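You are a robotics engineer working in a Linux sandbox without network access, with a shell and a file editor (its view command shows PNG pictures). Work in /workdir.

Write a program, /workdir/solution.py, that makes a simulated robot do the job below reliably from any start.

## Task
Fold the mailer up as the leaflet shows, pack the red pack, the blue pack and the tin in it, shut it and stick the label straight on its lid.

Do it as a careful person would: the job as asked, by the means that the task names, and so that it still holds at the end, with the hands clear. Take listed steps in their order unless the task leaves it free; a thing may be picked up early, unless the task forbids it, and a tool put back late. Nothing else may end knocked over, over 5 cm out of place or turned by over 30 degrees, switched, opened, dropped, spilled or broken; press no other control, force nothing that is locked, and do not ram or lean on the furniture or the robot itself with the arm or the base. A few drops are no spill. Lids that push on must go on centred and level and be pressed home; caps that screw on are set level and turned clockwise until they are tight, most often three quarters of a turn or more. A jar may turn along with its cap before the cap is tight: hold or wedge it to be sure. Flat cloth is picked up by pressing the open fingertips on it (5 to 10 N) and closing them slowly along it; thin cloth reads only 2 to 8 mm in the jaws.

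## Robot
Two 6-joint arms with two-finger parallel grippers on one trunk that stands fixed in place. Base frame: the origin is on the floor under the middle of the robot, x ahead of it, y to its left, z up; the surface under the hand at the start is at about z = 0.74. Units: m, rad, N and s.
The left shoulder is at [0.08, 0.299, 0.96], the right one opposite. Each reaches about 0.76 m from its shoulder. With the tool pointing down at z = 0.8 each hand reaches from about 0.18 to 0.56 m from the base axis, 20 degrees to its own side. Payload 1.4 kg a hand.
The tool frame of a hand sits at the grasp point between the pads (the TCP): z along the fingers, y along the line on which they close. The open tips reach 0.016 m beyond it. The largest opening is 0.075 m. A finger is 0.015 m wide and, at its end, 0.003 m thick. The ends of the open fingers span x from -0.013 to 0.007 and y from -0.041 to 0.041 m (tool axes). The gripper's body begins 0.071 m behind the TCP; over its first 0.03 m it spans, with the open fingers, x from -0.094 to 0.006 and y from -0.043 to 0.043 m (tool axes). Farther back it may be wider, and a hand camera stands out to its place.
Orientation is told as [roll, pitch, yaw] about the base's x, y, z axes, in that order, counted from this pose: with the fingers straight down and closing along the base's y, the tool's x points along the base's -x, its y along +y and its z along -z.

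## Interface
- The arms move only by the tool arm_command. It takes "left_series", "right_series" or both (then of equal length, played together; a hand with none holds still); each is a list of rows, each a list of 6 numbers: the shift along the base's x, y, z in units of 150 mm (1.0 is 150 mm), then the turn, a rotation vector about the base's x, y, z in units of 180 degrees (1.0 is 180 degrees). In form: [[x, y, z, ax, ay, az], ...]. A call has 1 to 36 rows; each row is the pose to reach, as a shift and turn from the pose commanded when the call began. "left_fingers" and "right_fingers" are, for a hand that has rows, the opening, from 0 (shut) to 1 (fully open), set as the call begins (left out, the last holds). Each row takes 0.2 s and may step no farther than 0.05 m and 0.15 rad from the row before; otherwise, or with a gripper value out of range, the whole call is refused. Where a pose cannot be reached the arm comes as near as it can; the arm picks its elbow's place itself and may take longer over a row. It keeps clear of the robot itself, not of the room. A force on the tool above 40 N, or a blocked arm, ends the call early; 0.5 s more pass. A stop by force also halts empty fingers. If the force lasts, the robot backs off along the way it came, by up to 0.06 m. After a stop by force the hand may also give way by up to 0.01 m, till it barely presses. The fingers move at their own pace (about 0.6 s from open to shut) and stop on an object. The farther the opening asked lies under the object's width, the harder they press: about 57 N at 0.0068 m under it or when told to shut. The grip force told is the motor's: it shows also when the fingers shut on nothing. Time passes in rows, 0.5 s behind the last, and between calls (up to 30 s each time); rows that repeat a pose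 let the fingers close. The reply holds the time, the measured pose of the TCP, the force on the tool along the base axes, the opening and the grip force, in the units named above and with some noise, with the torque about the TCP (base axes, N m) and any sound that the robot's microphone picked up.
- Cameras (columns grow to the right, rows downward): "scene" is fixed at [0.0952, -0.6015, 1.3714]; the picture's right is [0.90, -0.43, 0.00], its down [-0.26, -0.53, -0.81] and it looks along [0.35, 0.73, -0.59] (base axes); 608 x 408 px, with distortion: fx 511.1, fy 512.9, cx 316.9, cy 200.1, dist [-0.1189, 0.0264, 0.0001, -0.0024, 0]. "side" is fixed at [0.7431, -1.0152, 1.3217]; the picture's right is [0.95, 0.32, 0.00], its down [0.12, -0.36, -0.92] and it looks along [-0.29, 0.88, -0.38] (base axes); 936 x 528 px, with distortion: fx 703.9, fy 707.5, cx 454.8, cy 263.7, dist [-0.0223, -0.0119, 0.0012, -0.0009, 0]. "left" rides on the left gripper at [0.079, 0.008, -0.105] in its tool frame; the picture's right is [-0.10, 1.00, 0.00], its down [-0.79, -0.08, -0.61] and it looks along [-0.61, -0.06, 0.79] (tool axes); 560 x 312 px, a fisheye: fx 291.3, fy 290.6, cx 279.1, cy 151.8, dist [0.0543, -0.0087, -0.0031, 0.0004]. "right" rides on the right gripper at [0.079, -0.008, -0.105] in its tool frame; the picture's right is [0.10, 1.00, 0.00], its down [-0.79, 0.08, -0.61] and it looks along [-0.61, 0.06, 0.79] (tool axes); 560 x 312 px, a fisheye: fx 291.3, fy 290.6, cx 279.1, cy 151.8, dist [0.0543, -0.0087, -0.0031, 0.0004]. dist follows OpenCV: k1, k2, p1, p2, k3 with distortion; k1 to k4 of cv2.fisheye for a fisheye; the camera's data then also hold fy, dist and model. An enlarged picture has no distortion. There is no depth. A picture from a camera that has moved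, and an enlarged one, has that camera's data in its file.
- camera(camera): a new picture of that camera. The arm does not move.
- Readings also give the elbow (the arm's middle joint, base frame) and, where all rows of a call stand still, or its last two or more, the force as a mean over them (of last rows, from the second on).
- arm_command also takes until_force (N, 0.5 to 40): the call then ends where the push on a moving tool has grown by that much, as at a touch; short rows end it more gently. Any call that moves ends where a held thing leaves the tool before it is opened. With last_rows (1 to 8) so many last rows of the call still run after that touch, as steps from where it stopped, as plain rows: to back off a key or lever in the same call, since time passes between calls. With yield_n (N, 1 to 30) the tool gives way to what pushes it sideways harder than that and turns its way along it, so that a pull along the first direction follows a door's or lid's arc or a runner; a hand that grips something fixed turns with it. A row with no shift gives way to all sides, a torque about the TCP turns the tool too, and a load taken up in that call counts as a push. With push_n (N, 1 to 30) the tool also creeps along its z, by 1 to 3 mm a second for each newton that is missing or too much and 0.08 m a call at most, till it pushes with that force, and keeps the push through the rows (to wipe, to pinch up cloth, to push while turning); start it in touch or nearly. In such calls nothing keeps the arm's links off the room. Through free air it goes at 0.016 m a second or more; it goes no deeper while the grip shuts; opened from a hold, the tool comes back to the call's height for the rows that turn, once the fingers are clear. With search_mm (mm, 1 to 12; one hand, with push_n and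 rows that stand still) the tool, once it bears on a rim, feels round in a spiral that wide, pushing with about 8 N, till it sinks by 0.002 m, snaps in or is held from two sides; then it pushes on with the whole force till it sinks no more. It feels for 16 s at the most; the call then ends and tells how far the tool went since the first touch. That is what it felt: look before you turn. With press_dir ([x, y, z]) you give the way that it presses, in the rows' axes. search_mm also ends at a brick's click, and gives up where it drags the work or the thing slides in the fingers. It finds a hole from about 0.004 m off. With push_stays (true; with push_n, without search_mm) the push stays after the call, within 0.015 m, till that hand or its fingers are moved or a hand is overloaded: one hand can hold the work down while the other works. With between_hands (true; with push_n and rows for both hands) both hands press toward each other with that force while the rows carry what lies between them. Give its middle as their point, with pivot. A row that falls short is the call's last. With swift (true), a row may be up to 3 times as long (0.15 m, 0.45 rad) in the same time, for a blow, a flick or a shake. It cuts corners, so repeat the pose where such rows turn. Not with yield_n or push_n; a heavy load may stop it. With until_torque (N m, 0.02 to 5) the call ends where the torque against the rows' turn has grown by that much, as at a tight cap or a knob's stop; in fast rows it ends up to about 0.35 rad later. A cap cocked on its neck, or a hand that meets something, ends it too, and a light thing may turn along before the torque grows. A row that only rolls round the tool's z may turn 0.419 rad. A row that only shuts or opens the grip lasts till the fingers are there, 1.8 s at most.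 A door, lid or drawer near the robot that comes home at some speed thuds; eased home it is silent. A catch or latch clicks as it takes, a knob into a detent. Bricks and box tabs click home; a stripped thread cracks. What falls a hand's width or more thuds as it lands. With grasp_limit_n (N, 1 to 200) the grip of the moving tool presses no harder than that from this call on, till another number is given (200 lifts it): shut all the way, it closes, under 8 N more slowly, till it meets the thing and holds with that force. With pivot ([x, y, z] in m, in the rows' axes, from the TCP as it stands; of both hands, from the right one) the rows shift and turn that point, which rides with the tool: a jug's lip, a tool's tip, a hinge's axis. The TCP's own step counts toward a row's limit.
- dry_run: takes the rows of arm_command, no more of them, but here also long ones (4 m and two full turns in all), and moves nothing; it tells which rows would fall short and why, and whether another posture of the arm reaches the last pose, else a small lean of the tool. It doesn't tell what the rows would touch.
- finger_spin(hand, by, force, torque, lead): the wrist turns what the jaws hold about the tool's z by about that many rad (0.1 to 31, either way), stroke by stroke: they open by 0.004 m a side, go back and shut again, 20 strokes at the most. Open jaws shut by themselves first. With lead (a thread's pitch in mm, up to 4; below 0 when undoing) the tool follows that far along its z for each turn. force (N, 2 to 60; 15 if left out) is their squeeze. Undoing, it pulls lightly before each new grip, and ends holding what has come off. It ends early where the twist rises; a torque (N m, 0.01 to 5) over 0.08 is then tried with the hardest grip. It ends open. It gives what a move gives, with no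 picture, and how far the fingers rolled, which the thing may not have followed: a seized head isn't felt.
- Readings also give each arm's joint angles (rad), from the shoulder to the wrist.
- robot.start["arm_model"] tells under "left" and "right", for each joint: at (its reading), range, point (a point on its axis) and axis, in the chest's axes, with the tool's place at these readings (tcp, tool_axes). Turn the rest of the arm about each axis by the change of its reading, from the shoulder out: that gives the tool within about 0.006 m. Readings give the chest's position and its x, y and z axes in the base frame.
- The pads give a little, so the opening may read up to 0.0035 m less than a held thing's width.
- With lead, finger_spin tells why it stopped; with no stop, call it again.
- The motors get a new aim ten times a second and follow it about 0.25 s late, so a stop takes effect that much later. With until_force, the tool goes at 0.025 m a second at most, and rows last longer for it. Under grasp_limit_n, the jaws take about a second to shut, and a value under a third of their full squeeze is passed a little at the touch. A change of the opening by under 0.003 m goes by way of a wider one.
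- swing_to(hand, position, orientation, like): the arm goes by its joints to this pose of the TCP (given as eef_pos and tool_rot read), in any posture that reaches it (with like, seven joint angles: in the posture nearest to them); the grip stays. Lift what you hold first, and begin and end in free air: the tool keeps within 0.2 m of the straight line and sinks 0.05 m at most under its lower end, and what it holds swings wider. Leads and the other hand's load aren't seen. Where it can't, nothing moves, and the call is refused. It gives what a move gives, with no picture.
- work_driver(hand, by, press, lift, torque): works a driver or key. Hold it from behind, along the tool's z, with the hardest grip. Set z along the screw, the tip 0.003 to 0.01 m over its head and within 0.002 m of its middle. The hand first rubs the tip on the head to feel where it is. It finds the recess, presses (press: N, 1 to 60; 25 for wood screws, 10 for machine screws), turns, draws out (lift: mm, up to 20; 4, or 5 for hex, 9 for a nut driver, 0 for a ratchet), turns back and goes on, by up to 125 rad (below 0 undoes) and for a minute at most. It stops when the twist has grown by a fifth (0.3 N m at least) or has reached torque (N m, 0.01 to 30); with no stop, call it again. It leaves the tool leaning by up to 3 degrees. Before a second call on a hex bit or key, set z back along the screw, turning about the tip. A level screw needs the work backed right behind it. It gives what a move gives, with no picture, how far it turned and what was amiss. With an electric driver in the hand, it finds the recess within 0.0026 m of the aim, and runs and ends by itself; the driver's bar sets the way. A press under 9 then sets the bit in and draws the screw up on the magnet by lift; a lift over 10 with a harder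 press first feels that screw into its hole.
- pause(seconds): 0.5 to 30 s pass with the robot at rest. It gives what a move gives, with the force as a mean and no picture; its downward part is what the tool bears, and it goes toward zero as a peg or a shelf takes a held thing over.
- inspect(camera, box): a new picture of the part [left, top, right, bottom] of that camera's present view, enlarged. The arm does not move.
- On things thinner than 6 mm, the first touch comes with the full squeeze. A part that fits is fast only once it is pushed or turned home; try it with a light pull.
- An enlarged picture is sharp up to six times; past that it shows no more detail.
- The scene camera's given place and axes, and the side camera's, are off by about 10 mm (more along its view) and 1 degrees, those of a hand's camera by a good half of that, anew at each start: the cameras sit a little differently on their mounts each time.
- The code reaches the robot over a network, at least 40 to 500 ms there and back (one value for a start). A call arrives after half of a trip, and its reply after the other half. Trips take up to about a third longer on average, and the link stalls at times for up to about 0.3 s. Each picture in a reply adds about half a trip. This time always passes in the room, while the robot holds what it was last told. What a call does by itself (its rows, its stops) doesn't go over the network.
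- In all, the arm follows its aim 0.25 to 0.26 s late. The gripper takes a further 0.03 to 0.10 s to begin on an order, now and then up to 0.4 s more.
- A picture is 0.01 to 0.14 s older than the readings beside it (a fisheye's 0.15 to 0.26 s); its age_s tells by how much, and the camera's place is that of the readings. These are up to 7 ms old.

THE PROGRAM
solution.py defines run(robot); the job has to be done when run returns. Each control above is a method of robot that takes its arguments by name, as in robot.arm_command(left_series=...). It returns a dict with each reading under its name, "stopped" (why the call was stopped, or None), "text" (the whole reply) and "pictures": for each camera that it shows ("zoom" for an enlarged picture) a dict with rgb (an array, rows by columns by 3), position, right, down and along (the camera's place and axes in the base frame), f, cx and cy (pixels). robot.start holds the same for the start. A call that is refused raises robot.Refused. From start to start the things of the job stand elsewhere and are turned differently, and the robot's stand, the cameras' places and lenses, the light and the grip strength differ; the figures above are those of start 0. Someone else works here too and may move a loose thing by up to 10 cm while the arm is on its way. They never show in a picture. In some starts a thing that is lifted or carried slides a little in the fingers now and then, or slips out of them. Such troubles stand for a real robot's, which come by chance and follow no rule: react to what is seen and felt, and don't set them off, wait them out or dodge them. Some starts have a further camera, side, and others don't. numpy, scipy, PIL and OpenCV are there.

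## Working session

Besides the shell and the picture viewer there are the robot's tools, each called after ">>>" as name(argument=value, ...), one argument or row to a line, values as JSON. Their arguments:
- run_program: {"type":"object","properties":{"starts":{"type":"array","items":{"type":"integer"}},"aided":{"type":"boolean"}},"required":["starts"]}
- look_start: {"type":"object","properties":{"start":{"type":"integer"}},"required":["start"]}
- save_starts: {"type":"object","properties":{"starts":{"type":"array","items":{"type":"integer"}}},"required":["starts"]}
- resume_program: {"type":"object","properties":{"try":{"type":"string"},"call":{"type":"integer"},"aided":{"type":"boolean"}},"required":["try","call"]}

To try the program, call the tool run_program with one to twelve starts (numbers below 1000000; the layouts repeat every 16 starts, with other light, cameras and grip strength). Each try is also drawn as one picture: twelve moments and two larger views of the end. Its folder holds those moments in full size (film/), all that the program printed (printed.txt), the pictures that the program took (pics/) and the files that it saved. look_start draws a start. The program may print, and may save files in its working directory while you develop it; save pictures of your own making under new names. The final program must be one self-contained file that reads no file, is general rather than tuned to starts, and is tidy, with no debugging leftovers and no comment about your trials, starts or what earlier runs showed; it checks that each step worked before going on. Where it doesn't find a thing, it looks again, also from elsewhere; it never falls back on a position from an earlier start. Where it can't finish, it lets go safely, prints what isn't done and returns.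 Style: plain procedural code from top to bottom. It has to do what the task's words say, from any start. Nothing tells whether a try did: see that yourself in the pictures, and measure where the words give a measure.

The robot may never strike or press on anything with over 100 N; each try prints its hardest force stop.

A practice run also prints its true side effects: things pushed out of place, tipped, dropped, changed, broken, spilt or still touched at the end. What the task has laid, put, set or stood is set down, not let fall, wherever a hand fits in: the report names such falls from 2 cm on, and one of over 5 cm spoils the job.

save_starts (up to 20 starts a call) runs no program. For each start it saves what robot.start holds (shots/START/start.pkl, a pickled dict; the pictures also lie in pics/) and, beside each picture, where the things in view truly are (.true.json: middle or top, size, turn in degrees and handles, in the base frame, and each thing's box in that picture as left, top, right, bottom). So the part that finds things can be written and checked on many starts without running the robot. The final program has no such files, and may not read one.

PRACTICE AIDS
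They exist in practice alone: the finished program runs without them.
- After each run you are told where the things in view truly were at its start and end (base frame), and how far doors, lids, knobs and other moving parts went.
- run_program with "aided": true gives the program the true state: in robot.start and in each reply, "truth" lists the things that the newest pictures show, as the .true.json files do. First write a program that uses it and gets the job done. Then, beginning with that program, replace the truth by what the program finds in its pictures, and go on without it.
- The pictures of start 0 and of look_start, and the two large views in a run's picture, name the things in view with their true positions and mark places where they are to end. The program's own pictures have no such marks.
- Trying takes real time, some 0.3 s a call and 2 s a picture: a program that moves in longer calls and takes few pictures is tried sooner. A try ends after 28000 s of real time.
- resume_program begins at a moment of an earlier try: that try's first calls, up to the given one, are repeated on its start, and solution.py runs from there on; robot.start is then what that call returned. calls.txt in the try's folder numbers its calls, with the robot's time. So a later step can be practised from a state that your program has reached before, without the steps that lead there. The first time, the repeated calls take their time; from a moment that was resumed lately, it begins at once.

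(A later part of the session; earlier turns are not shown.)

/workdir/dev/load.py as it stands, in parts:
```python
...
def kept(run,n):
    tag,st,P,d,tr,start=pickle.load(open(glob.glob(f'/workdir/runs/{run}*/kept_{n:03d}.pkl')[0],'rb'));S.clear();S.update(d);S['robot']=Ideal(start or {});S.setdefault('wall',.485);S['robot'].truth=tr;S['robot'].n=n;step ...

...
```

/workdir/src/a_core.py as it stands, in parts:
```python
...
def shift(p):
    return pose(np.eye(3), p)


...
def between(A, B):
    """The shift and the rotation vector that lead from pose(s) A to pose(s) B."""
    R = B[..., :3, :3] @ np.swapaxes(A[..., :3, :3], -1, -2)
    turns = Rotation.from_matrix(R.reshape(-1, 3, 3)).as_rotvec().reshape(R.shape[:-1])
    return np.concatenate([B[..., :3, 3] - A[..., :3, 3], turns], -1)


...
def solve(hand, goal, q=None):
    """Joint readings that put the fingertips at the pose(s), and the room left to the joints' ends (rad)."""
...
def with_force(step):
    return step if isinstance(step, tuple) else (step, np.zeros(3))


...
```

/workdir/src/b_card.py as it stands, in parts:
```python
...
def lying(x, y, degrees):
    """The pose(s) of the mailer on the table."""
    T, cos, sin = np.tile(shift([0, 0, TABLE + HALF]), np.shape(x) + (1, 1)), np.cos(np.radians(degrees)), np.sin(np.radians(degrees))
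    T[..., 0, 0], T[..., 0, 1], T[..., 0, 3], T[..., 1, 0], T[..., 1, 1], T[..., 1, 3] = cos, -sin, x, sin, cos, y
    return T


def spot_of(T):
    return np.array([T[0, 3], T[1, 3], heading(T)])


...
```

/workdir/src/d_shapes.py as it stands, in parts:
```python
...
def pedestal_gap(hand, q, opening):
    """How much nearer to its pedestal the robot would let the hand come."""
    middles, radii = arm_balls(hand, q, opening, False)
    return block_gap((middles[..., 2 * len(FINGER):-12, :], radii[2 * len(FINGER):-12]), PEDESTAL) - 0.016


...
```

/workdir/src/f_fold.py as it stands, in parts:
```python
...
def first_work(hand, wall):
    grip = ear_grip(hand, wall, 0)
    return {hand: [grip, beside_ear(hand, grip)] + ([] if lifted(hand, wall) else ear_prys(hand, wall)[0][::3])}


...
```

```bash
cd /workdir && cut -c1-200 runs/090_start23/printed.txt | sed -n 1,6p; cat dev/load.py | sed -n 1,200p | cut -c1-220; cat src/d_sight.py
```

```text
[194, 196] [210, 210] [170, 170] [178, 178] [234, 234] [203, 201] [216, 217] [249, 249] [331, 333] [186, 186] [222, 220] [245, 246] [199, 198] [234, 235] [196, 41] [221, 52]    arms rms 0.83
MARK survey call 53 t=101.2 real=108
gauge [-5.01 -4.18 -1.02]
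   seen label [-1.4 -0.2  8. ]
edge 0.155 foot 0.7200000000000006
   wall 0.4860000000000001 0.2404804
import glob,pickle,time,json,os,sys
for _f in sorted(glob.glob('/workdir/src/[a-z]_*.py')): exec(compile(open(_f).read(),_f,'exec'))
np.set_printoptions(precision=2,suppress=True,linewidth=170)
def save(f,a): cv2.imwrite(f,np.ascontiguousarray(a[...,::-1]) if a.ndim==3 else a)
def tile(ims,n):
    h=max(i.shape[0] for i in ims);w=max(i.shape[1] for i in ims)
    W=np.zeros((h*((len(ims)+n-1)//n),w*n,3),np.uint8)
    for k,i in enumerate(ims): W[k//n*h:k//n*h+i.shape[0],k%n*w:k%n*w+i.shape[1]]=i if i.ndim==3 else i[...,None]
    return W
NAMES={'front':'front wall','back':'back wall','lid':'lid','tuck':'tuck flap'}
for _n,_s in(('L','left'),('R','right')):
    for _k,_l in(('front ear','front ear'),('back ear','back ear'),('outer','outer wall'),('top','wall top'),('inner','inner wall'),('wing','lid wing')): NAMES[_k+' '+_n]=_s+' '+_l
def truth_state(tr):
    T={t['name']:t for t in tr or []}; m=T.get('mailer')
    ang={k:T['mailer '+v]['now'] for k,v in NAMES.items() if 'mailer '+v in T}
    if m is None: return None,ang
    a=m['yaw']+90;U=rz(a)[:,0]
    for w,e in(('back',1),('front',-1)):
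        for n,k in(('left',1),('right',-1)):
            for p in(w+' ear',)+(('lid wing',) if e>0 else()):
                t=T.get(f'mailer {n} {p}')
                if t and w not in ang: x=np.array(t['axis'])*k*e;ang[w]=np.degrees(np.arctan2(x[2],e*x@U))-(ang.get('lid',0) if 'wing' in p else 0)
    if 'outer L' in ang and 'outer R' in ang:
        d=np.subtract(T['mailer left outer wall']['pivot'],T['mailer right outer wall']['pivot']); a+=np.clip(wrap(np.degrees(np.arctan2(-d[0],d[1]))-a),-.4,.4)
    return lying(m['centre'][0],m['centre'][1],a),ang
def shot(i):
    T={}
    for f in glob.glob(f'/workdir/shots/{i}/pics/*.true.json'): T.update({t['name']:t for t in json.load(open(f))['things']})
    return pickle.load(open(f'/workdir/shots/{i}/start.pkl','rb')),T
def draw(p,box,ang,C=None,col=(0,255,0),img=None):
    im=p['rgb'].copy() if img is None else img; F=panel_frames(box,ang)
    for i,n in enumerate(PANELS):
        uv=project(p,app(F[n],RIM[RIM_PANEL==i]),C); uv=np.int32(uv[in_view(p,uv,0)]+.5); im[uv[:,1],uv[:,0]]=col
    return im
class Counter:
    def __init__(s,robot,n=0,start=None): s.r=robot;s.n=n;s.start=start or robot.start;s.Refused=robot.Refused;s.truth=robot.start.get('truth')
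    def __getattr__(s,k):
        def f(**kw):
            s.n+=1; r=getattr(s.r,k)(**kw); s.truth=r.get('truth') or s.truth
            ex={a:b for a,b in r.items() if not a.startswith(('left_','right_','chest','left joints','right joints')) and a not in('text','time','truth','pictures','taken','stops so far') and not a.startswith('stopped in
            if ex and k!='inspect': print('   [call %d]'%s.n,ex)
            return r
        return f
LOG=[];T0=time.time()
def mark(name):
    d={k:v for k,v in S.items() if k!='robot'}; pickle.dump((d,S['robot'].n,S['robot'].start),open(f'state_{name}.pkl','wb'))
    print(f"MARK {name} call {S['robot'].n} t={S['reply']['time']} real={time.time()-T0:.0f}",flush=True)
class Fake:
    start={};Refused=Exception
def restore(robot,run,name):
    d,n,start=pickle.load(open(glob.glob(f'/workdir/runs/{run}*/state_{name}.pkl')[0],'rb')); S.clear();S.update(d); S['robot']=Counter(robot or Fake,n,start)
    for h in HANDS: S[h].setdefault('push',np.zeros(3));S[h].setdefault('adrift',False);S[h].setdefault('load',np.zeros((0,4)))
    S.setdefault('things',{});S.setdefault('wall',.485);S['sounds']='';S['attempt']=0;S.setdefault('shut',False)
def tell(tag='',keys=None):
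    M,a=truth_state(S['robot'].truth)
    m=[t for t in S['robot'].truth or [] if t['name']=='mailer']
    print(tag,'' if M is None else 'box d(%.0f %.0f %.1f) z%.0f tilt %s'%(*(app(inv(S['box']),M[:3,3])[:2]*1000),wrap(heading(M)-heading(S['box'])),m[0]['centre'][2]*1000,m[0]['tilt']),
      {k:round(v) for k,v in a.items() if (abs(v)>0.6 if keys is None else k in keys)},flush=True)
def tip(h):
    B=inv(S['box']); return '%s at %s aim %s F %s'%(h[0],(app(B,where(h)[:3,3])*1000).round(1),(app(B,aimed(h)[:3,3])*1000).round(0),(B[:3,:3]@S['reply'][h+'_ft_force']).round(0))
FILM=[]
def snap(at=(0,0,30),rad=0.13,cam='scene',tag=''):
    p=dict(S['robot'].start['pictures'][cam]);p['pose']=camera_pose(p);P=app(S['box'],np.array(at)/1000)
    c=project(p,P); s=rad*p['f']/app(inv(p['pose']),P)[2]; H,W=p['rgb'].shape[:2]
    im=S['robot'].inspect(camera=cam,box=[int(max(0,c[0]-s)),int(max(0,c[1]-s)),int(min(W,c[0]+s)),int(min(H,c[1]+s))])['pictures']['zoom']['rgb']
    film(im,tag)
def film(im,tag=''):
    im=cv2.resize(im,(600,int(600*im.shape[0]/im.shape[1])),interpolation=cv2.INTER_AREA); cv2.putText(im,f'{len(FILM)} {tag}',(4,18),0,0.6,(255,0,0),2); FILM.append(im)
    k=(len(FILM)-1)//12; save(f'/workdir/tmp/film{k}.jpg',tile(FILM[12*k:],3));save(f'myfilm{k}.jpg',tile(FILM[12*k:],3))
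def true_box():
    """dev: follow the box by truth, keeping the calibration's gauge"""
    M,a=truth_state(S['robot'].truth)
    if M is None: print('no truth');return
    if 'gauge' not in S: S['gauge']=S['box']@inv(M)
    S['box']=S['gauge']@M
import threading
def watchdog(seconds):
    def bark(): print('WATCHDOG',flush=True); os._exit(3)
    t=threading.Timer(seconds,bark); t.daemon=True; t.start()
watchdog(globals().get("LIMIT",int(os.environ.get("LIMIT",600))))
def true_things(tr):
    for t in tr or []:
        if t['name'] in('red pack','blue pack','tin'): S['things'][t['name']]=(pose(rz(t['yaw']),t['centre']),np.array(t['size'])/2)
        if t['name']=='label' and 'feeder' not in S['things']: S['things']['feeder']=(pose(rz(wrap(t['yaw']+90,180)),t['centre'])@shift([.03,0,-.0375]),np.array([.072,.06,.039]))
def true_angles():
    S['angles'].update(truth_state(S['robot'].truth)[1])

WORST={};STEP=['']
def monitor():
    """dev: record the least clearances of all tracks"""
    plain=send
    def f(tracks,*a,**k):
        for h,t in tracks.items():
            t=np.array(t);c=clearances(h,t,S[h]['opening'],S['angles']);r=S[h]['range']
            c['room']=np.minimum(t-r[:,0],r[:,1]-t).min(1)*.0573
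            bl=arm_balls(h,t,S[h]['opening']);bl=(bl[0][:,:-10],bl[1][:-10]);del c['things'],c['mailer'],c['table'],c['body']
            c.update({n:block_gap(bl,b) for n,b in dict(S['things'],mast=MAST).items() if STEP[0] not in('aside','pack')})
            for n in c:
                key=(STEP[0]+" "+h[0],n);WORST[key]=min(WORST.get(key,99),c[n].min()*1000)
        return plain(tracks,*a,**k)
    globals()['send']=f
def step(name): STEP[0]=name
def worst():
    lim=dict(things=10,pedestal=3,partner=3,room=2)
    print('  tight:',' '.join(f'{k[0]}/{k[1]}={v:.0f}' for k,v in WORST.items() if v<lim.get(k[1],8)));WORST.clear()
class Ideal:
    Refused=Exception;truth=None;n=0
    def __init__(s,start): s.start=start;s.t=0
    def arm_command(s,**k):
        s.t+=.8+.2*len(k.get('left_series',k.get('right_series')));s.n+=1
        r=dict(s.start,stopped=None,heard='click',time=round(s.t,1))
        for h in HANDS:
            T=chain(S[h],S[h]['aim'])[0];r[h+'_eef_pos']=T[:3,3];r[h+'_tool_rot']=Rotation.from_matrix(T[:3,:3]@DOWN).as_euler('xyz')
            r[h+'_joint angles']=np.insert(S[h]['aim'],2,0);r[h+'_ft_force']=-S[h]['push'];r[h+'_width']=max(.002,S[h]['opening'])
        return r
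    def pause(s,seconds): s.t+=seconds;return S['reply']
def offline(box,layout=None):
    st,T=shot(layout or 0);begin(Ideal(st));S['box']=lying(*box) if box else truth_state(T.values())[0]
    g=globals()
    for n in 'tell snap mark look locate peek troubled judge_packed spot_label keep judge_thing'.split(): g[n]=lambda *a,**k:None
    def obs(hands=HANDS):
        hands=[h for h in hands if h!=S['holder']]
        for h in hands: stand_by(h)
        fingers({h:.075 for h in hands});S['robot'].t+=2
    S['wall']=.49;g.update(observe=lambda *a:obs(*a) or [0,0],is_folded=lambda e,p:S['angles'].get(e,0)>45,holds=lambda n:True,is_inside=lambda p:p is None,spot_ware=lambda *a:None,reach_of=lambda *a:.07,pinch=lambda h:f
    if layout is not None: true_room(layout);true_label(layout)
    park('left');stand_by('right')
BOXES=[(.35,.0,0),(.36,.12,-12),(.36,-.1,12),(.43,.1,10),(.43,-.08,-12),(.352,.043,16),(.38,0,-15)]

def dev(robot,run,name):
    restore(robot,run,name);monitor()
def quiet(): print(' '*2500+'.',flush=True)


EDGE=[.19,.19,.19,.17,.30,.20,.17,.27,.29,.335,.22,.23,.23,.34,.23,.23]
FOOT=[.66,.62,.66,.615,.78,.68,.615,.75,.76,.81,.68,.70,.70,.82,.72,.69]
WALLY=np.array([.43,.432,.432,.483,.531,.432,.483,.48,.48,.435,.483,.483,.483,.48,.48,.432])+.0115
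def true_room(i):
    true_things(shot(i)[1].values());S['things']['tin'][0][:3,:3]=np.eye(3);S['edge']=EDGE[i]
    set_wall(WALLY[i]);S['things'].update(leaflet=(shift([FOOT[i]+.2,.1,.8]),np.array([.2,.25,.15])))

def peek(tag,hand='right'):
    P=where(hand)[:3,3] if tag!='end' else app(S['box'],[0,0,.06]);film(look(hand)['rgb'],tag);l=[t for t in S['robot'].truth or [] if t['name']=='label']
    snap(app(inv(S['box']),P)*1000,.09,'side',tag);print('  ',tag,tip(hand),'w%.1f'%(S['reply'][hand+'_width']*1000),[{k:v for k,v in t.items() if k not in('name','box')} for t in l])
def true_label(i):
    l=shot(i)[1]['label'];S['label']=S.get('gauge',np.eye(4))@pose(rz(wrap(l['yaw']+90,180)),l['centre'])

def start_pictures(i):
    """dev: a start's pictures, placed on the true blank"""
    st,T=shot(i);begin(Ideal(st));S['box']=truth_state(T.values())[0];Ideal.camera=lambda s,camera:s.start
    P=[look(c) for c in('scene','left','right')]
    for p in P:
        unhidden(p);p['pose'],_,p['support']=sight_blank(p,S['box'],(36,18,8,4,2) if p['camera']!='scene' else (18,8,4,2))
    return P,T
FITS=[]
def show_fit(views,bodies,share):
    for v in views:
        im=np.uint8(np.clip(v['rgb']*np.where(v['clear']>0,1,.5)[...,None],0,255));im[...,2]=np.where(v['shown']>127,0,im[...,2])
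        im[cv2.morphologyEx(silhouette(v,bodies),cv2.MORPH_GRADIENT,np.ones((2,2)))>0]=(0,0,255)
        im=np.ascontiguousarray(im.transpose(1,0,2));cv2.putText(im,'%d %.2f'%(len(FITS),share),(4,16),0,.55,(255,0,0),2);FITS.append(im)
LEAST=-1;KEPT=[0];SHADOW=False
def keep(tag,pictures):
    KEPT[0]+=1;P=[{k:v for k,v in p.items() if k not in('smooth','unhidden')} for p in pictures]
    pickle.dump((tag,STEP[0],P,{k:v for k,v in S.items() if k!='robot'},S['robot'].truth,S['robot'].start if tag=='survey' else None),open('kept_%03d.pkl'%S['robot'].n,'wb'))
def judge():
    M,a=truth_state(S['robot'].truth);A=S['angles'];names=[n for n in A if n not in S['locked']]
    if M is None: print('OBS',STEP[0],spot_of(S['box'])*[1000,1000,1],'%.2f'%S['share'],{n:round(A[n]) for n in names});return
    d=spot_of(inv(S.get('gauge',np.eye(4))@M)@S['box'])*[1000,1000,1]
    print('OBS',S['robot'].n,STEP[0],'err',d.round(1),'%.2f'%S['share'],' '.join(f"{n.replace(' ear ','E').replace(' ','')}={A[n]:.0f}/{a.get(n,np.nan):.0f}" for n in names),flush=True)
    if SHADOW and np.linalg.norm(d/[6,6,3])>1: print('   SUBSTITUTED');true_box()
def judge_thing(name):
    for t in S['robot'].truth or []:
        if t['name']==name: print('   seen',name,wrap(spot_of(inv(S.get('gauge',np.eye(4))@pose(rz((t['yaw']+90*(name=='label'))*(name!='tin')),t['centre']))@(S['label'] if name=='label' else S['things'][name][0]))*[1000
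def judge_packed():
    print('   packed',[(t['name'],(app(inv(S['box'])@S.get('gauge',np.eye(4)),t['centre'])*1000).round(),round(wrap(t['yaw']-heading(S['box']),180)),t.get('tilt')) for t in S['robot'].truth or [] if t['name'] in WARES])
def troubled():
    print('   at',STEP[0],'call',S['robot'].n,tip('left'),tip('right'));tell('   ');snap(rad=.2,tag=STEP[0])
    TROUBLES.append(STEP[0])
    if len(TROUBLES)>globals().get('MAXT',3): worst();quiet();quiet();raise SystemExit
TROUBLES=[]
def full(robot):
    begin(Counter(robot));monitor();step('survey');globals()['show_fit']=lambda *a:None
    try:
        if persist(survey,[]):
            M=truth_state(robot.start.get('truth'))[0]
            if M is not None: S['gauge']=S['box']@inv(M);print('gauge',spot_of(inv(M)@S['box'])*[1000,1000,1]);S['robot'].truth=robot.start['truth'];judge_thing('label')
            print('edge',S['edge'],'foot',S['things']['leaflet'][0][0,3]-.2);work_through(STEPS[1:globals().get('UPTO',99)])
    except SystemExit: return
    except Exception: import traceback;print(traceback.format_exc())
    worst();quiet();quiet()

def kept(run,n):
    tag,st,P,d,tr,start=pickle.load(open(glob.glob(f'/workdir/runs/{run}*/kept_{n:03d}.pkl')[0],'rb'));S.clear();S.update(d);S['robot']=Ideal(start or {});S.setdefault('wall',.485);S['robot'].truth=tr;S['robot'].n=n;step

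def batch(robot,primaries=2):
    """dev: later starts only fill a slot while a first one is still running"""
    d='/workdir/tmp/live/';first=all(time.time()-os.path.getmtime(f)<240 for f in glob.glob(d+'*'));me=d+str(os.getpid())+os.path.basename(os.getcwd());open(me+('.run' if first else '.fill'),'w')
    if not first:
        plain=Counter.__getattr__
        def g(s,k):
# ---------------------------------------------------------------- fitting shapes to pictures
# A shape is a list of convex bodies, each given by its corners. A view is a square cut from a picture,
# as an ideal camera that looks straight at it would show it, with one cell to the millimetre.

def tint(name, rgb):
    """From 0 to 1, how much a balanced colour is that of the mailer or of a ware."""
    r, g, b = np.moveaxis(np.log(rgb + 8), -1, 0)
    margins = {'mailer': [r - b - 0.36, 1.5 * (g - b - 0.2), 0.45 - (r - g)], 'red pack': [r - g - 0.47],
               'blue pack': [b - r - 0.22], 'tin': [g - b - 0.58, 0.36 - (r - g)]}[name]
    return np.clip(np.min(margins, 0) / 0.12 + 0.5, 0, 1)


def corners_of(block):
    return app(block[0], block[1] * np.array(list(product((-1, 1), repeat=3))))


def silhouette(view, bodies):
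    local = app(view['frame'], np.concatenate(bodies))
    cells = np.int32(16 * (local[:, 1::-1] * view['scale'] / np.maximum(local[:, 2:], 0.02) + view['size'] / 2))
    image = np.zeros((view['size'],) * 2, np.uint8)
    for corners in np.split(cells, np.cumsum([len(body) for body in bodies])[:-1]):
        cv2.fillConvexPoly(image, cv2.convexHull(corners), 255, shift=4)
    return image


def make_view(picture, name, middle, radius):
    eye, size = picture['pose'][:3, 3], 16 * int(radius / 0.008)
    ahead, distance = unit(middle - eye), np.linalg.norm(middle - eye)
    right = unit(np.cross(picture['pose'][:3, 1], ahead))
    frame = pose(np.c_[right, np.cross(ahead, right), ahead], eye)
    rgb, seen = plan_view(picture, app(frame, level_grid([-size / 2] * 2, [size / 2] * 2, 1, 1000 * distance) / 1000))
    view = dict(frame=inv(frame), scale=1000 * distance, size=size, clear=np.uint8(255 * seen))
    for thing in set(S['things']) - {name, 'wall', 'leaflet'}:
        view['clear'] &= ~silhouette(view, [corners_of(S['things'][thing])])
    view['shown'] = np.uint8(255 * tint(name, rgb))
    for ware in S['packed'] if name == 'mailer' else [name]:
        patches = cv2.morphologyEx(np.uint8(tint(ware, rgb) * view['clear'] > 127), cv2.MORPH_CLOSE, np.ones((9, 9)))
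        for patch in cv2.findContours(patches, cv2.RETR_EXTERNAL, cv2.CHAIN_APPROX_SIMPLE)[0]:
            cv2.fillConvexPoly(view['shown'], cv2.convexHull(patch), 255)
    view['shown'] &= view['clear']
    view['rgb'] = rgb  #DEV
    return view


def blurred(images, cell):
    small = [np.float32(cv2.resize(image, None, fx=1 / cell, fy=1 / cell, interpolation=cv2.INTER_AREA)) for image in images]
    return np.concatenate([cv2.GaussianBlur(image, (3, 3), 0).ravel() for image in small]) * np.sqrt(cell / 8) / 255


def fit_shape(views, shape_of, guess, start, spreads, levers):
    """The numbers for which a shape covers just what the views show, and the share of the area on which they agree.

    The numbers are x, y, heading and any creases' angles; a lever tells how many mm one unit of each moves the outline."""
    def drawn(x, cell):
        bodies = shape_of(x)
        return blurred([silhouette(view, bodies) & view['clear'] for view in views], cell)

    def cost(x):
        return ((drawn(x, 8) - shown[8]) ** 2).sum() + 2 * np.log1p(((x - guess) / spreads) ** 2).sum()
    shown = {cell: blurred([view['shown'] for view in views], cell) for cell in (16, 8, 4, 2)}
    x, axes = np.array(start, float), np.eye(len(guess))
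    for cell, rounds, count in ((16, 4, 3), (8, 2, 3), (8, 2, len(x)), (4, 2, len(x)), (2, 2, len(x))):
        for k in range(3, count if cell == 8 else 3):
            x = min([x] + [x + (angle - x[k]) * axes[k] for angle in range(0, 121, 20)], key=cost)
        for _ in range(rounds):
            steps = 0.5 * cell / np.array(levers[:count])
            slopes = np.array([(drawn(x + h * axis, cell) - drawn(x - h * axis, cell)) / (2 * h) for h, axis in zip(steps, axes)])
            off = (guess - x)[:count]
            pull = 2 / (np.square(spreads[:count]) + off ** 2)
            change = np.linalg.solve(slopes @ slopes.T + np.diag(pull), slopes @ (shown[cell] - drawn(x, cell)) + pull * off)
            x[:count] += np.clip(change, -4 * steps, 4 * steps)
    common = np.minimum(drawn(x, 4), shown[4]).sum()
    return x, common / (drawn(x, 4).sum() + 0.3 * (shown[4].sum() - common) + 1)


# ---------------------------------------------------------------- seeing where things are

SLABS = {name: np.array([(u, v, w) for u, v in panel[3] for w in (-1.2, 1.2)]) / 1000 for name, panel in PANELS.items()}


def fit_mailer(pictures):
    """Find the mailer's place, and the angles of all creases that have been worked on."""
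    names = [name for name in PANELS if name in S['angles'] and name not in S['locked']]
    guess = np.r_[spot_of(S['box']), [S['angles'][name] for name in names]]

    def shape(x):
        frames = panel_frames(lying(*x[:3]), {**S['angles'], **dict(zip(names, x[3:]))})
        return [app(frames[name], slab) for name, slab in SLABS.items()]

    def fit_from(start, rounds):
        corners = np.concatenate(shape(start))
        middle = (corners.min(0) + corners.max(0)) / 2
        views = [make_view(p, 'mailer', middle, np.linalg.norm(corners - middle, axis=1).max() + 0.02) for p in pictures]
        x, share = fit_shape(views, shape, guess, start, [0.02, 0.02, 8] + [12] * len(names),
                             [1000, 1000, 2.5] + [2.5 if name in ('back', 'lid') else 0.7 for name in names])
        show_fit(views, shape(x), share)  #DEV
        far = np.linalg.norm((x - start)[:3] / [0.02, 0.02, 6]) > 1
        return fit_from(np.r_[x[:3], guess[3:]], rounds - 1) if far and rounds else (x, share)
    best = (guess, 0)
    for offset in ((0, 0, 0), (0, 0, 30), (0, 0, -30), (0.07, 0, 0), (-0.07, 0, 0), (0, 0.07, 0), (0, -0.07, 0)):
        best = max(best, fit_from(guess + np.pad(offset, (0, len(names))), 3), key=lambda entry: entry[1])
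        if best[1] > 0.8:
            break
    if best[1] < 0.5:
        raise Trouble('the mailer was not found')
    S['box'] = lying(*best[0][:3])
    S['angles'].update(zip(names, best[0][3:]))
    S['share'] = best[1]  #DEV


def spot_ware(name, pictures, least=0.55):
    """A ware's rough pose, from the patch of its colour, if at least this share of it is seen."""
    cell, size = 0.004, SIZES[name]
    grid = level_grid((S['edge'] - 0.02, -0.35), (0.85, 0.55), cell, TABLE + 0.017)
    patches = cv2.morphologyEx(np.uint8(mosaic(pictures, grid, lambda rgb: tint(name, rgb)) > 0.3), cv2.MORPH_CLOSE, np.ones((3, 3)))
    hulls = [cv2.convexHull(c) for c in cv2.findContours(patches, cv2.RETR_EXTERNAL, cv2.CHAIN_APPROX_SIMPLE)[0]]
    if max(map(cv2.contourArea, hulls), default=0) * cell ** 2 < 0.7 * least * size[0] * size[1]:
        return None
    corners = cv2.boxPoints(cv2.minAreaRect(max(hulls, key=cv2.contourArea)))[:, ::-1] * cell + grid[0, 0, :2]
    dx, dy = max(np.diff(corners[:3], axis=0), key=np.linalg.norm)
    return pose(rz(wrap(np.degrees(np.arctan2(dy, dx)), 180) * (name != 'tin')), [*corners.mean(0), TABLE + size[2] / 2])


def fit_ware(name, picture, place):
    half = np.array(SIZES[name]) / 2
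    top = [(0.021 * np.cos(a), 0.021 * np.sin(a), half[2]) for a in np.linspace(0, 2 * np.pi, 17)]

    def shape(x):
        T = pose(rz(x[2]), [x[0], x[1], place[2, 3]])
        return [app(T, top) if name == 'tin' else corners_of((T, half))]
    views = [make_view(picture, name, place[:3, 3], 0.09)]
    x, share = fit_shape(views, shape, spot_of(place), spot_of(place), [0.01, 0.01, 10], [1000, 1000, 0.7])
    show_fit(views, shape(x), share)  #DEV
    return pose(rz(x[2] * (name != 'tin')), [x[0], x[1], place[2, 3]]) if share > 0.5 else place


def oblong(x0, x1, half_width):
    return [(x0, -half_width), (x1, -half_width), (x1, half_width), (x0, half_width)]


def spot_label(pictures):
    """The rough pose of the white label on the dark feeder, if it is seen there."""
    def weights(paint):
        label = paint(oblong(-42, 42, 28))
        feeder = paint(oblong(-10, 96, 55)) * (1 - label)
        return (label / label.sum() - feeder / feeder.sum()) / 2
    grid = level_grid((0.1, -0.55), (0.85, 0), 0.004, FEEDER)
    image = mosaic(pictures, grid, lambda rgb: np.interp(rgb[..., 2], [105, 125, 150, 200], [-1, 0, 0, 1]) * (brownness(rgb) < 0.3))
    place, score = best_match(image, grid, range(-90, 90, 4), 0.12, weights)
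    S['score'] = score  #DEV
    return place if score > 0.62 else None


def fit_label(pictures, place, reach=0.02):
    """The label's pose near a rough one, from its bright border, and that border's contrast."""
    def weights(paint):
        inner, edge, outer = (paint(oblong(-43.5 - d, 43.5 + d, 29.5 + d)) for d in (-3, 0, 3))
        return (edge - inner) / (edge - inner).sum() - (outer - edge) / (outer - edge).sum()
    grid = level_grid(place[:2, 3] - 0.06 - reach, place[:2, 3] + 0.06 + reach, 0.001, place[2, 3])
    image = mosaic(pictures, grid, lambda rgb: rgb[..., 2] - 150)
    return best_match(image, grid, heading(place) + np.arange(-14, 15), 0.06, weights)


def set_label(place):
    S['label'] = place
    S['things']['feeder'] = place @ shift([0.03, 0, (TABLE - FEEDER) / 2]), np.array([0.072, 0.06, 0.039])


def set_ware(name, place):
    S['things'][name] = place, np.array(SIZES[name]) / 2


def spot_wares(pictures):
    for name in set(WARES) - S['packed']:
        place = spot_ware(name, pictures)
        if place is not None:
            set_ware(name, place)


def set_wall(y):
    S['wall'] = y
    S['things']['wall'] = shift([0.5, y + 0.5, 1]), np.array([1, 0.5, 1])


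def find_wall(picture):
    """The wall on the left stands just beyond the dark gap at the table's end."""
    grid = level_grid((0.3, 0.38), (0.8, 0.62), 0.003, TABLE)
    rgb, seen = plan_view(picture, grid)
    drops = np.ma.array(np.log((rgb[:, :-3, 1] + 8) / (rgb[:, 3:, 1] + 8)), mask=~(seen[:, :-3] & seen[:, 3:]))
    drop = np.ma.median(drops, 0).filled(0) * (drops.count(0) > 20)
    print('   wall', grid[0, drop.argmax(), 1] + 0.016, drop.max())  #DEV
    if drop.max() > 0.08:
        set_wall(grid[0, drop.argmax(), 1] + 0.016)


def map_table(pictures, scene):
    """Find the table's near edge and the foot of the leaflet, whose brown drawings stand behind the blank."""
    grid = level_grid((0.15, -0.35), (1.0, 0.4), 0.005, TABLE)
    x, y = grid[..., 0], grid[..., 1]
    free = np.min([panel_gaps((grid, 0), name, S['box']) for name in PANELS], 0) > 0.02
    for name in set(S['things']) - {'wall', 'leaflet'}:
        free &= np.linalg.norm(grid - S['things'][name][0][:3, 3], axis=-1) > (0.14 if name == 'feeder' else 0.06)
    bright = mosaic([scene], grid, lambda rgb: np.clip((rgb[..., 1] - 140) / 15, -1, 1)) * free * (y < 0.1) * (x < 0.45)
    S['edge'] = x[np.cumsum(bright.sum(1)).argmin() + 1, 0]
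    drawings = (mosaic(pictures, grid, lambda rgb: tint('mailer', rgb)) > 0.4) & free & (x > S['edge'] + 0.35) & (y > -0.15)
    foot = np.percentile(x[drawings], 5) - 0.02 if drawings.sum() > 60 else S['edge'] + 0.42
    S['things']['leaflet'] = shift([foot + 0.2, 0.1, 0.8]), np.array([0.2, 0.25, 0.15])


def search(hand, name, finder):
    """Look for a thing from several places, past the open and the shut fingers."""
    s = side_of(hand)
    for x, y, yaw in ((0.44, 0.27, 0), (0.3, 0.2, 65), (0.46, 0.2, 30), (0.36, 0.22, -70)):
        go(hand, pose(rz(s * yaw) @ DOWN, [x, s * y, TABLE + 0.2]))
        for opening in (0, 0.075):
            fingers({hand: opening})
            place = finder([look(hand), look('scene')])
            if place is not None:
                return place
    raise Trouble(f'the {name} was not found')


def stand_by(hand, goal=None, margin=0.1):
    """Take a hand to where it sees the mailer, but is out of the way of the other hand and of the scene camera."""
    s, middle = side_of(hand), app(S['box'] if goal is None else goal, [0.03, 0, 0])
    x = np.clip(middle[0] - 0.03 - 0.05 * s, 0.31, 0.45)
    y = s * np.clip(0.17 + max(s * S['box'][1, 3], -1 if goal is None else s * goal[1, 3] + margin), 0.08, 0.3)
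    y = min(y, S['wall'] - 0.165)
    T = pose(rz(np.degrees(np.arctan2(middle[1] - y, middle[0] - x))) @ ry(-10) @ DOWN, [x, y, TABLE + 0.2])
    if np.linalg.norm(between(aimed(hand), T) / ([0.035] * 3 + [0.25] * 3)) > 1:
        go(hand, T)


def observe(hands=HANDS):
    """See where the mailer and the loose wares are now, with the scene camera and those of the free hands."""
    hands = [hand for hand in hands if hand != S['holder']]
    for hand in hands:
        stand_by(hand)
    fingers({hand: 0.075 for hand in hands})
    pictures = [look(camera) for camera in hands + ['scene']]
    keep('observe', pictures)  #DEV
    spot_wares(pictures)
    fit_mailer(pictures)
    judge()  #DEV
    return pictures
```

View /workdir/runs/090_start23/film.png

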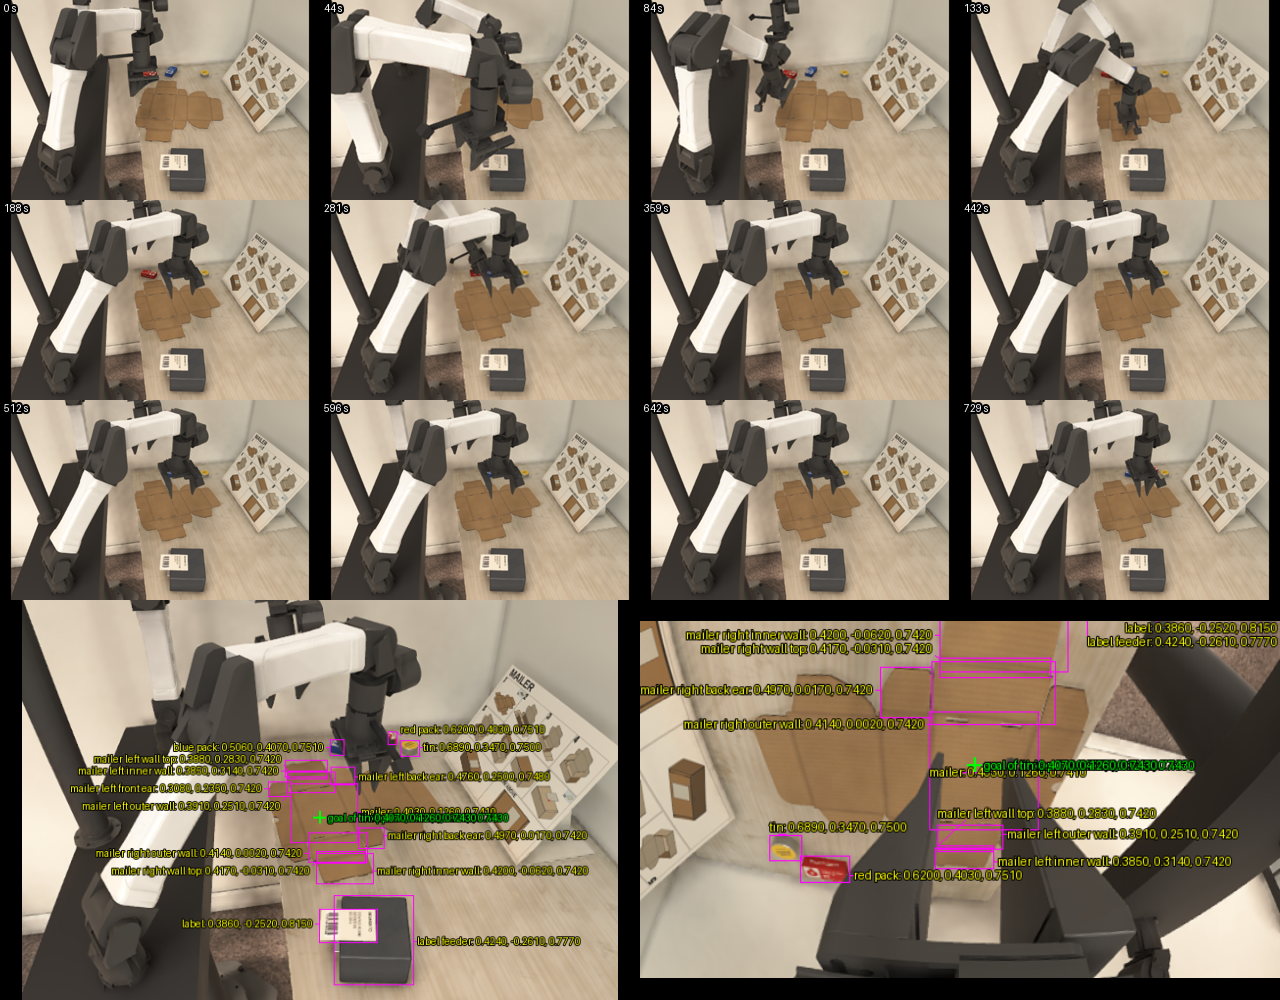

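```bash
cd /workdir && cat > tmp/a.py <<'E'
exec(open('/workdir/dev/load.py').read())
for run,n in (('090_start23',146),('090_start45',127),('090_start30',None),('090_start26',None),('090_start52',None),('090_start38',None),('090_start37',None),('090_start49',None)):
    if n is None: n=int(sorted(glob.glob(f'/workdir/runs/{run}/kept_*'))[2][-7:-4])
    kept(run,n)
    print(run,spot_of(S['box']),'edge',S['edge'])
    for h in HANDS:
        a=S[h];print('  ',h,'off',np.degrees(a['offset']),'sag',np.degrees(a['sag']),'tip',between(shift(TIP),a['tip'])*[1000,1000,1000,57,57,57],'base',between(np.eye(4),a['base'])*[1000,1000,1000,57,57,57])
    if '23' in run:
        print(np.degrees(S['left']['range'].T))
        for spot in ((.40,.125,4),(.39,.125,6),(.37,.125,6),(.35,.125,6),(.33,.125,6),(.37,.08,6),(.37,.05,6)):
            S['box']=lying(*spot)
            w=first_work('left','back')['left'];q,r=solve('left',[with_force(s)[0] for s in w]);print(spot,r,np.degrees(q[1]),pedestal_gap('left',q,.03)*1000)
E
python3 tmp/a.py; cat src/c_calib.py
```

```text
090_start23 [0.39 0.12 6.  ] edge 0.155
   left off [ 0.82 -0.27  0.27 -1.22  2.25 -3.04] sag [0.   0.04 0.1  0.55 0.74 0.  ] tip [ 0.31  0.35 -0.74  0.    0.    0.  ] base [ 9.62 -2.08 -2.26 -0.01 -1.06 -0.78]
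   right off [-0.31  0.75 -0.5   3.74  0.93  0.78] sag [0.   0.01 0.11 0.41 0.77 0.  ] tip [ 0.73 -0.03  0.08  0.    0.    0.  ] base [19.83  5.37 -1.48  0.15 -0.93 -0.3 ]
[[-148.  -88.    2.  -88.    2. -118.]
 [ 173.  118.  175.   88.  178.  118.]]
(0.4, 0.125, 4) [ 0.01 -0.59  1.    0.64] [-13.59  89.8   19.32  98.68  47.13 -19.47] [233.19 226.33 178.64 185.88]
(0.39, 0.125, 6) [0.18 0.06 1.05 0.65] [-14.66  76.9   44.21  84.39  46.77 -18.4 ] [216.18 211.21 163.43 173.58]
(0.37, 0.125, 6) [0.28 0.17 1.1  0.7 ] [-15.21  70.65  57.27  78.07  47.01 -19.06] [196.39 191.46 143.43 153.58]
(0.35, 0.125, 6) [0.36 0.26 1.1  0.74] [-15.82  65.87  67.35  73.28  47.27 -19.78] [176.52 171.61 123.41 133.55]
(0.33, 0.125, 6) [0.43 0.33 1.   0.78] [-16.47  61.85  75.9   69.3   47.56 -20.55] [156.59 151.7  103.38 113.5 ]
(0.37, 0.08, 6) [0.41 0.32 1.11 0.58] [ -9.73  66.76  64.86  69.83  44.82 -12.32] [197.69 192.8  144.41 154.38]
(0.37, 0.05, 6) [0.5  0.41 1.1  0.49] [-5.98 64.86 68.5  64.71 43.57 -7.45] [198.55 193.67 145.06 154.92]
090_start45 [0.39 0.13 0.75] edge 0.3300000000000002
   left off [-0.16 -0.22 -0.26  2.01 -2.14 -0.76] sag [0.   0.06 0.1  0.48 0.99 0.  ] tip [ 0.57  0.31 -0.35  0.    0.    0.  ] base [18.92  1.53 -5.62  0.01 -1.05  0.15]
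   right off [ 0.18 -0.43  0.27  0.58  0.42  1.9 ] sag [0.   0.05 0.15 0.38 1.26 0.  ] tip [ 0.26  0.01 -0.42  0.    0.    0.  ] base [14.3  -2.54 -3.03 -0.05 -1.01  0.17]
090_start30 [  0.39   0.04 -24.16] edge 0.155
   left off [-0.05  0.12  1.13 -0.78 -2.04  0.46] sag [0.   0.04 0.12 0.49 0.92 0.  ] tip [ 0.21  0.37 -0.12  0.    0.    0.  ] base [21.75  2.02 -0.68 -0.03 -1.43  0.05]
   right off [-0.57 -0.15 -0.32  2.47 -2.22  2.69] sag [0.   0.04 0.14 0.51 0.76 0.  ] tip [ 0.67 -0.29 -0.42  0.    0.    0.  ] base [14.24 -7.23 -3.95 -0.32 -0.6  -0.55]
090_start26 [ 0.37  0.1  -6.  ] edge 0.22500000000000006
   left off [-0.45 -0.25  1.16  4.14 -0.56  2.89] sag [0.   0.04 0.16 0.5  1.15 0.  ] tip [ 1.18  0.43 -0.54  0.    0.    0.  ] base [19.79  5.9  -2.06  0.35 -0.85  0.43]
   right off [0.74 0.13 0.21 1.47 1.31 0.89] sag [0.   0.02 0.12 0.32 0.9  0.  ] tip [ 0.96  0.31 -0.47  0.    0.    0.  ] base [ 6.48 -3.35 -2.2  -0.13 -0.86  0.7 ]
090_start52 [0.37 0.1  6.  ] edge 0.30000000000000016
   left off [ 0.25 -0.82 -0.06 -3.9  -0.55  4.73] sag [0.   0.05 0.07 0.5  1.1  0.  ] tip [0.66 0.15 0.2  0.   0.   0.  ] base [ 5.5   8.2  -3.42  0.37 -0.51 -0.24]
   right off [-0.23 -0.23 -0.29 -2.24  0.4   1.07] sag [0.   0.04 0.12 0.47 0.65 0.  ] tip [ 0.79 -0.04 -0.21  0.    0.    0.  ] base [15.25 -2.58 -0.55 -0.05 -0.78 -0.22]
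090_start38 [ 0.3   0.05 35.27] edge 0.18500000000000003
   left off [-0.36  0.39  0.38 -0.68 -0.13 -0.24] sag [0.   0.04 0.08 0.62 1.07 0.  ] tip [ 0.61  1.11 -1.48  0.    0.    0.  ] base [21.98  1.39 -0.33  0.1  -1.14  0.35]
   right off [ 0.19 -0.02 -0.46 -2.03 -0.51  2.67] sag [0.   0.06 0.12 0.41 0.68 0.  ] tip [ 0.84  0.1  -0.52  0.    0.    0.  ] base [15.76  2.25 -1.17  0.16 -1.14  0.19]
090_start37 [  0.36  -0.05 -17.05] edge 0.18000000000000002
   left off [ 0.57 -0.28  0.02 -1.73  0.31  0.4 ] sag [0.   0.05 0.1  0.45 1.07 0.  ] tip [ 0.26  0.61 -0.4   0.    0.    0.  ] base [ 8.07 -2.72 -1.2  -0.04 -0.92 -0.55]
   right off [-0.69 -0.01  0.82  1.19 -1.08 -5.13] sag [0.   0.04 0.13 0.54 0.94 0.  ] tip [ 0.92 -0.09 -1.32  0.    0.    0.  ] base [26.48  0.13 -2.64 -0.19 -1.18 -0.66]
090_start49 [  0.28  -0.08 -18.22] edge 0.18000000000000002
   left off [ 0.48  0.1   0.54 -1.34  1.49  1.18] sag [0.   0.06 0.11 0.07 0.39 0.  ] tip [-0.15 -2.02  2.14  0.    0.    0.  ] base [10.01 -3.76 -7.11  0.1  -0.87 -0.46]
   right off [ 0.01 -0.06  0.11  1.82  1.98  0.13] sag [0.   0.02 0.12 0.5  0.93 0.  ] tip [ 0.07 -0.31  0.07  0.    0.    0.  ] base [ 7.3   3.82 -0.45 -0.15 -0.33  0.01]
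# ---------------------------------------------------------------- calibration

def side_of(hand):
    return 1 if hand == 'left' else -1


def other(hand):
    return 'right' if hand == 'left' else 'left'


def park(hand):
    go(hand, pose(rz(-20 * side_of(hand)) @ DOWN, [0.3, 0.33 * side_of(hand), 0.96]))


def find_blank():
    """The blank's rough pose from any other camera, where the scene camera does not show it."""
    for camera in [c for c in ('side', *HANDS) if c in S['robot'].start['pictures']]:
        box, share = match_blank(look(camera))
        if share > 0.5:
            return box
    raise Trouble('the flat mailer was not found')


def survey_poses(hand, count):
    """Poses of widely different postures, well above all things, from which the hand's camera sees much of the blank."""
    s, rng = side_of(hand), np.random.default_rng(0)
    goals = np.array([pose(rz(-s * rng.uniform(-50, 130)) @ ry(rng.uniform(-40, 25)) @ rx(rng.uniform(-45, 45)) @ DOWN,
                           [rng.uniform(0.27, 0.5), s * rng.uniform(-0.08, 0.26), TABLE + rng.uniform(0.11, 0.15)])
                      for _ in range(500)])
    q, room = solve(hand, goals)
    picture, rim = S['robot'].start['pictures'][hand], app(S['box'], RIM[RIM_FREE])
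    pixels = np.array([project(picture, rim, goal @ S[hand]['mount']) for goal in goals])
    free = (room > 0.12) & (q[:, 2] < 2.2) & (least_clearance(hand, q) > 0.02)
    best = np.argsort(-(in_view(picture, pixels, 15) & (pixels[..., 1] < 230)).mean(1) - free)[:90]
    postures, chosen = [S[hand]['aim']], []
    for _ in range(count):
        chosen.append(best[np.linalg.norm((q[best, None] - postures) * [2, 1, 1, 1, 1.5, 0.7], axis=2).min(1).argmax()])
        postures.append(q[chosen[-1]])
    return goals[sorted(chosen, key=lambda i: q[i, 5])]


def fingertip_pixels(hand, pictures):
    """Where the open fingers' near corners stand in the hand's pictures."""
    gray = np.percentile([smooth(p).mean(2) for p in pictures], 60, axis=0).astype(np.float32)
    corners = np.array([[0.005, s * (pictures[0]['widths'][hand] / 2 + 0.0012), 0] for s in (-1, 1)])
    pixels = []
    for x0, y0 in np.int32(project(pictures[0], corners, S[hand]['mount'])) - 30:
        window = cv2.resize(gray[y0:y0 + 65, x0:x0 + 60], None, fx=4, fy=4, interpolation=cv2.INTER_CUBIC)
        level = 0.6 * np.percentile(window[-30:], 10) + 0.4 * np.median(window[:60])
        labels = cv2.connectedComponents(np.uint8(window < level))[1]
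        rows, columns = np.nonzero(labels == np.bincount(labels[-1], minlength=2)[1:].argmax() + 1)
        pixels.append([x0 + columns[rows < rows.min() + 12].mean() / 4 - 0.375, y0 + rows.min() / 4 - 0.5])
    return corners, np.array(pixels)


def set_errors(hand, x):
    """Put 25 error values into the arm's model: base, joint offsets, sag, camera mount and fingertips."""
    arm = S[hand]
    arm['base'] = nudge(x[:6], arm['point'][0])
    arm['offset'], arm['sag'] = x[6:12], np.r_[0, x[12:16], 0]
    arm['tip'] = shift(TIP + x[22:25])
    arm['mount'] = nudge(x[16:22], arm['told mount'][:3, 3]) @ arm['told mount']


def fit_arms():
    """Fit both arms' errors, and the blank's place, to all sightings of it."""
    spread = np.r_[[0.004] * 3, [0.012] * 3, np.radians([0.7, 0.7, 1, 2, 2, 2.5]), np.radians([0.05, 0.08, 0.3, 0.5]),
                   [0.005] * 3, [0.007] * 3, [0.001] * 3]
    usual = np.r_[np.zeros(12), np.radians([0.03, 0.12, 0.5, 0.9]), np.zeros(9)]
    spot = spot_of(S['box'])

    def misses(x):
        S['box'], out = lying(*(spot + x[50:] * [0.02, 0.02, 3])), [x[:50], 0.2 * x[50:]]
        for hand, errors in zip(HANDS, x[:50].reshape(2, 25)):
            set_errors(hand, usual + errors * spread)
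            arm = S[hand]
            q, seen_from, weights = map(np.array, zip(*arm['sightings']))
            off = between(S['box'] @ seen_from, tip_pose(arm, q) @ arm['mount'])
            out.append((weights @ off[..., None]).ravel())
            corners, pixels = arm['fingertips']
            out.append((project(S['robot'].start['pictures'][hand], corners, arm['mount']) - pixels).ravel() / 0.3)
        return np.concatenate(out)
    fit = least_squares(misses, np.zeros(53), max_nfev=4)
    misses(least_squares(misses, fit.x, loss='soft_l1', f_scale=2.0, max_nfev=4).x)
    print('   arms rms', np.sqrt(np.mean(fit.fun ** 2)).round(2))  #DEV


def circle_blank(hand):
    """Take pictures of the blank from all sides with a hand's camera."""
    arm, pictures = S[hand], []
    arm['sightings'] = []
    park(other(hand))
    for T in survey_poses(hand, 8):
        go(hand, T, 0.075)
        keep_still()
        picture = look(hand)
        fits = [(*sight_blank(picture, box, (30, 16, 8, 4, 2)), box) for box in (S['box'], match_blank(picture, S['box'])[0])]
        C, weights, support, box = max(fits, key=lambda fit: fit[2])
        print([fit[2] for fit in fits], end=' ')  #DEV
        pictures.append(picture)
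        if support > 80:
            arm['sightings'].append((joints(hand), inv(box) @ C, weights))
            S['box'] = lying(*spot_of(blend(S['box'], picture['pose'] @ inv(C) @ box, 1 / (len(arm['sightings']) + 0.5))))
    if len(arm['sightings']) < 5:
        raise Trouble(f'the {hand} camera saw too little of the flat mailer')
    arm['fingertips'] = fingertip_pixels(hand, pictures)
    return pictures


def survey():
    """Use the flat blank as a target to learn where the hands and cameras truly are, and map the table."""
    S.update(gains={}, things={'unknown': (shift([0.6, 0, TABLE]), np.array([0.45, 0.6, FEEDER - TABLE]))})
    set_wall(0.43)
    before = match_blank(look('scene'))
    S['box'] = before[0] if before[1] > 0.5 else find_blank()
    pictures = circle_blank('left') + circle_blank('right')
    stand_by('right')
    scene = look('scene')
    box, share = match_blank(scene)
    if min(share, before[1]) > 0.5 and np.linalg.norm(spot_of(inv(before[0]) @ box) / [0.015, 0.015, 8]) > 1:
        raise Trouble('the mailer was moved while it was measured')
    if share > 0.5:
        scene['pose'] = S['box'] @ inv(box) @ scene['pose']
    keep('survey', pictures + [scene])  #DEV
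    learn(pictures, scene)


def learn(pictures, scene):
    fit_arms()
    for picture in pictures:
        hand = picture['camera']
        picture['pose'] = tip_pose(S[hand], picture['joints'][hand]) @ S[hand]['mount']
    scene['pose'] = S['fixed']['scene'] = sight_blank(scene, S['box'], (18, 8, 4, 2))[0]
    pictures, inside = pictures + [scene], app(S['box'], RIM - 0.012 * RIM_NORMAL)[None]
    for camera in ('scene', *HANDS):
        views = [plan_view(picture, inside) for picture in pictures if picture['camera'] == camera]
        S['gains'][camera] = CARD / np.median(np.concatenate([rgb[seen] for rgb, seen in views]), 0)
    del S['things']['unknown']
    spot_wares(pictures)
    label = spot_label(pictures)
    set_label(search('right', 'label', spot_label) if label is None else label)
    map_table(pictures, scene)


def find_wares():
    go('left', pose(DOWN, [0.37, 0.28, TABLE + 0.2]), 0.075)
    keep_still()
    pictures = [look('left')]
    fingers({'left': 0})
    pictures.append(look('left'))
    keep('wares', pictures)  #DEV
    find_wall(pictures[-1])
    spot_wares(pictures)
    for name in set(WARES) - set(S['things']):
        set_ware(name, search('left', name, lambda pictures: spot_ware(name, pictures)))


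def begin(robot):
    S.clear()
    S.update(robot=robot, reply=robot.start, fixed={}, gains={}, angles={}, things={}, edge=0.17, sounds='',
             locked=set(), packed=set(), holder=None, shut=False, attempt=0)
    for hand in HANDS:
        S[hand] = make_arm(robot.start, hand)
```

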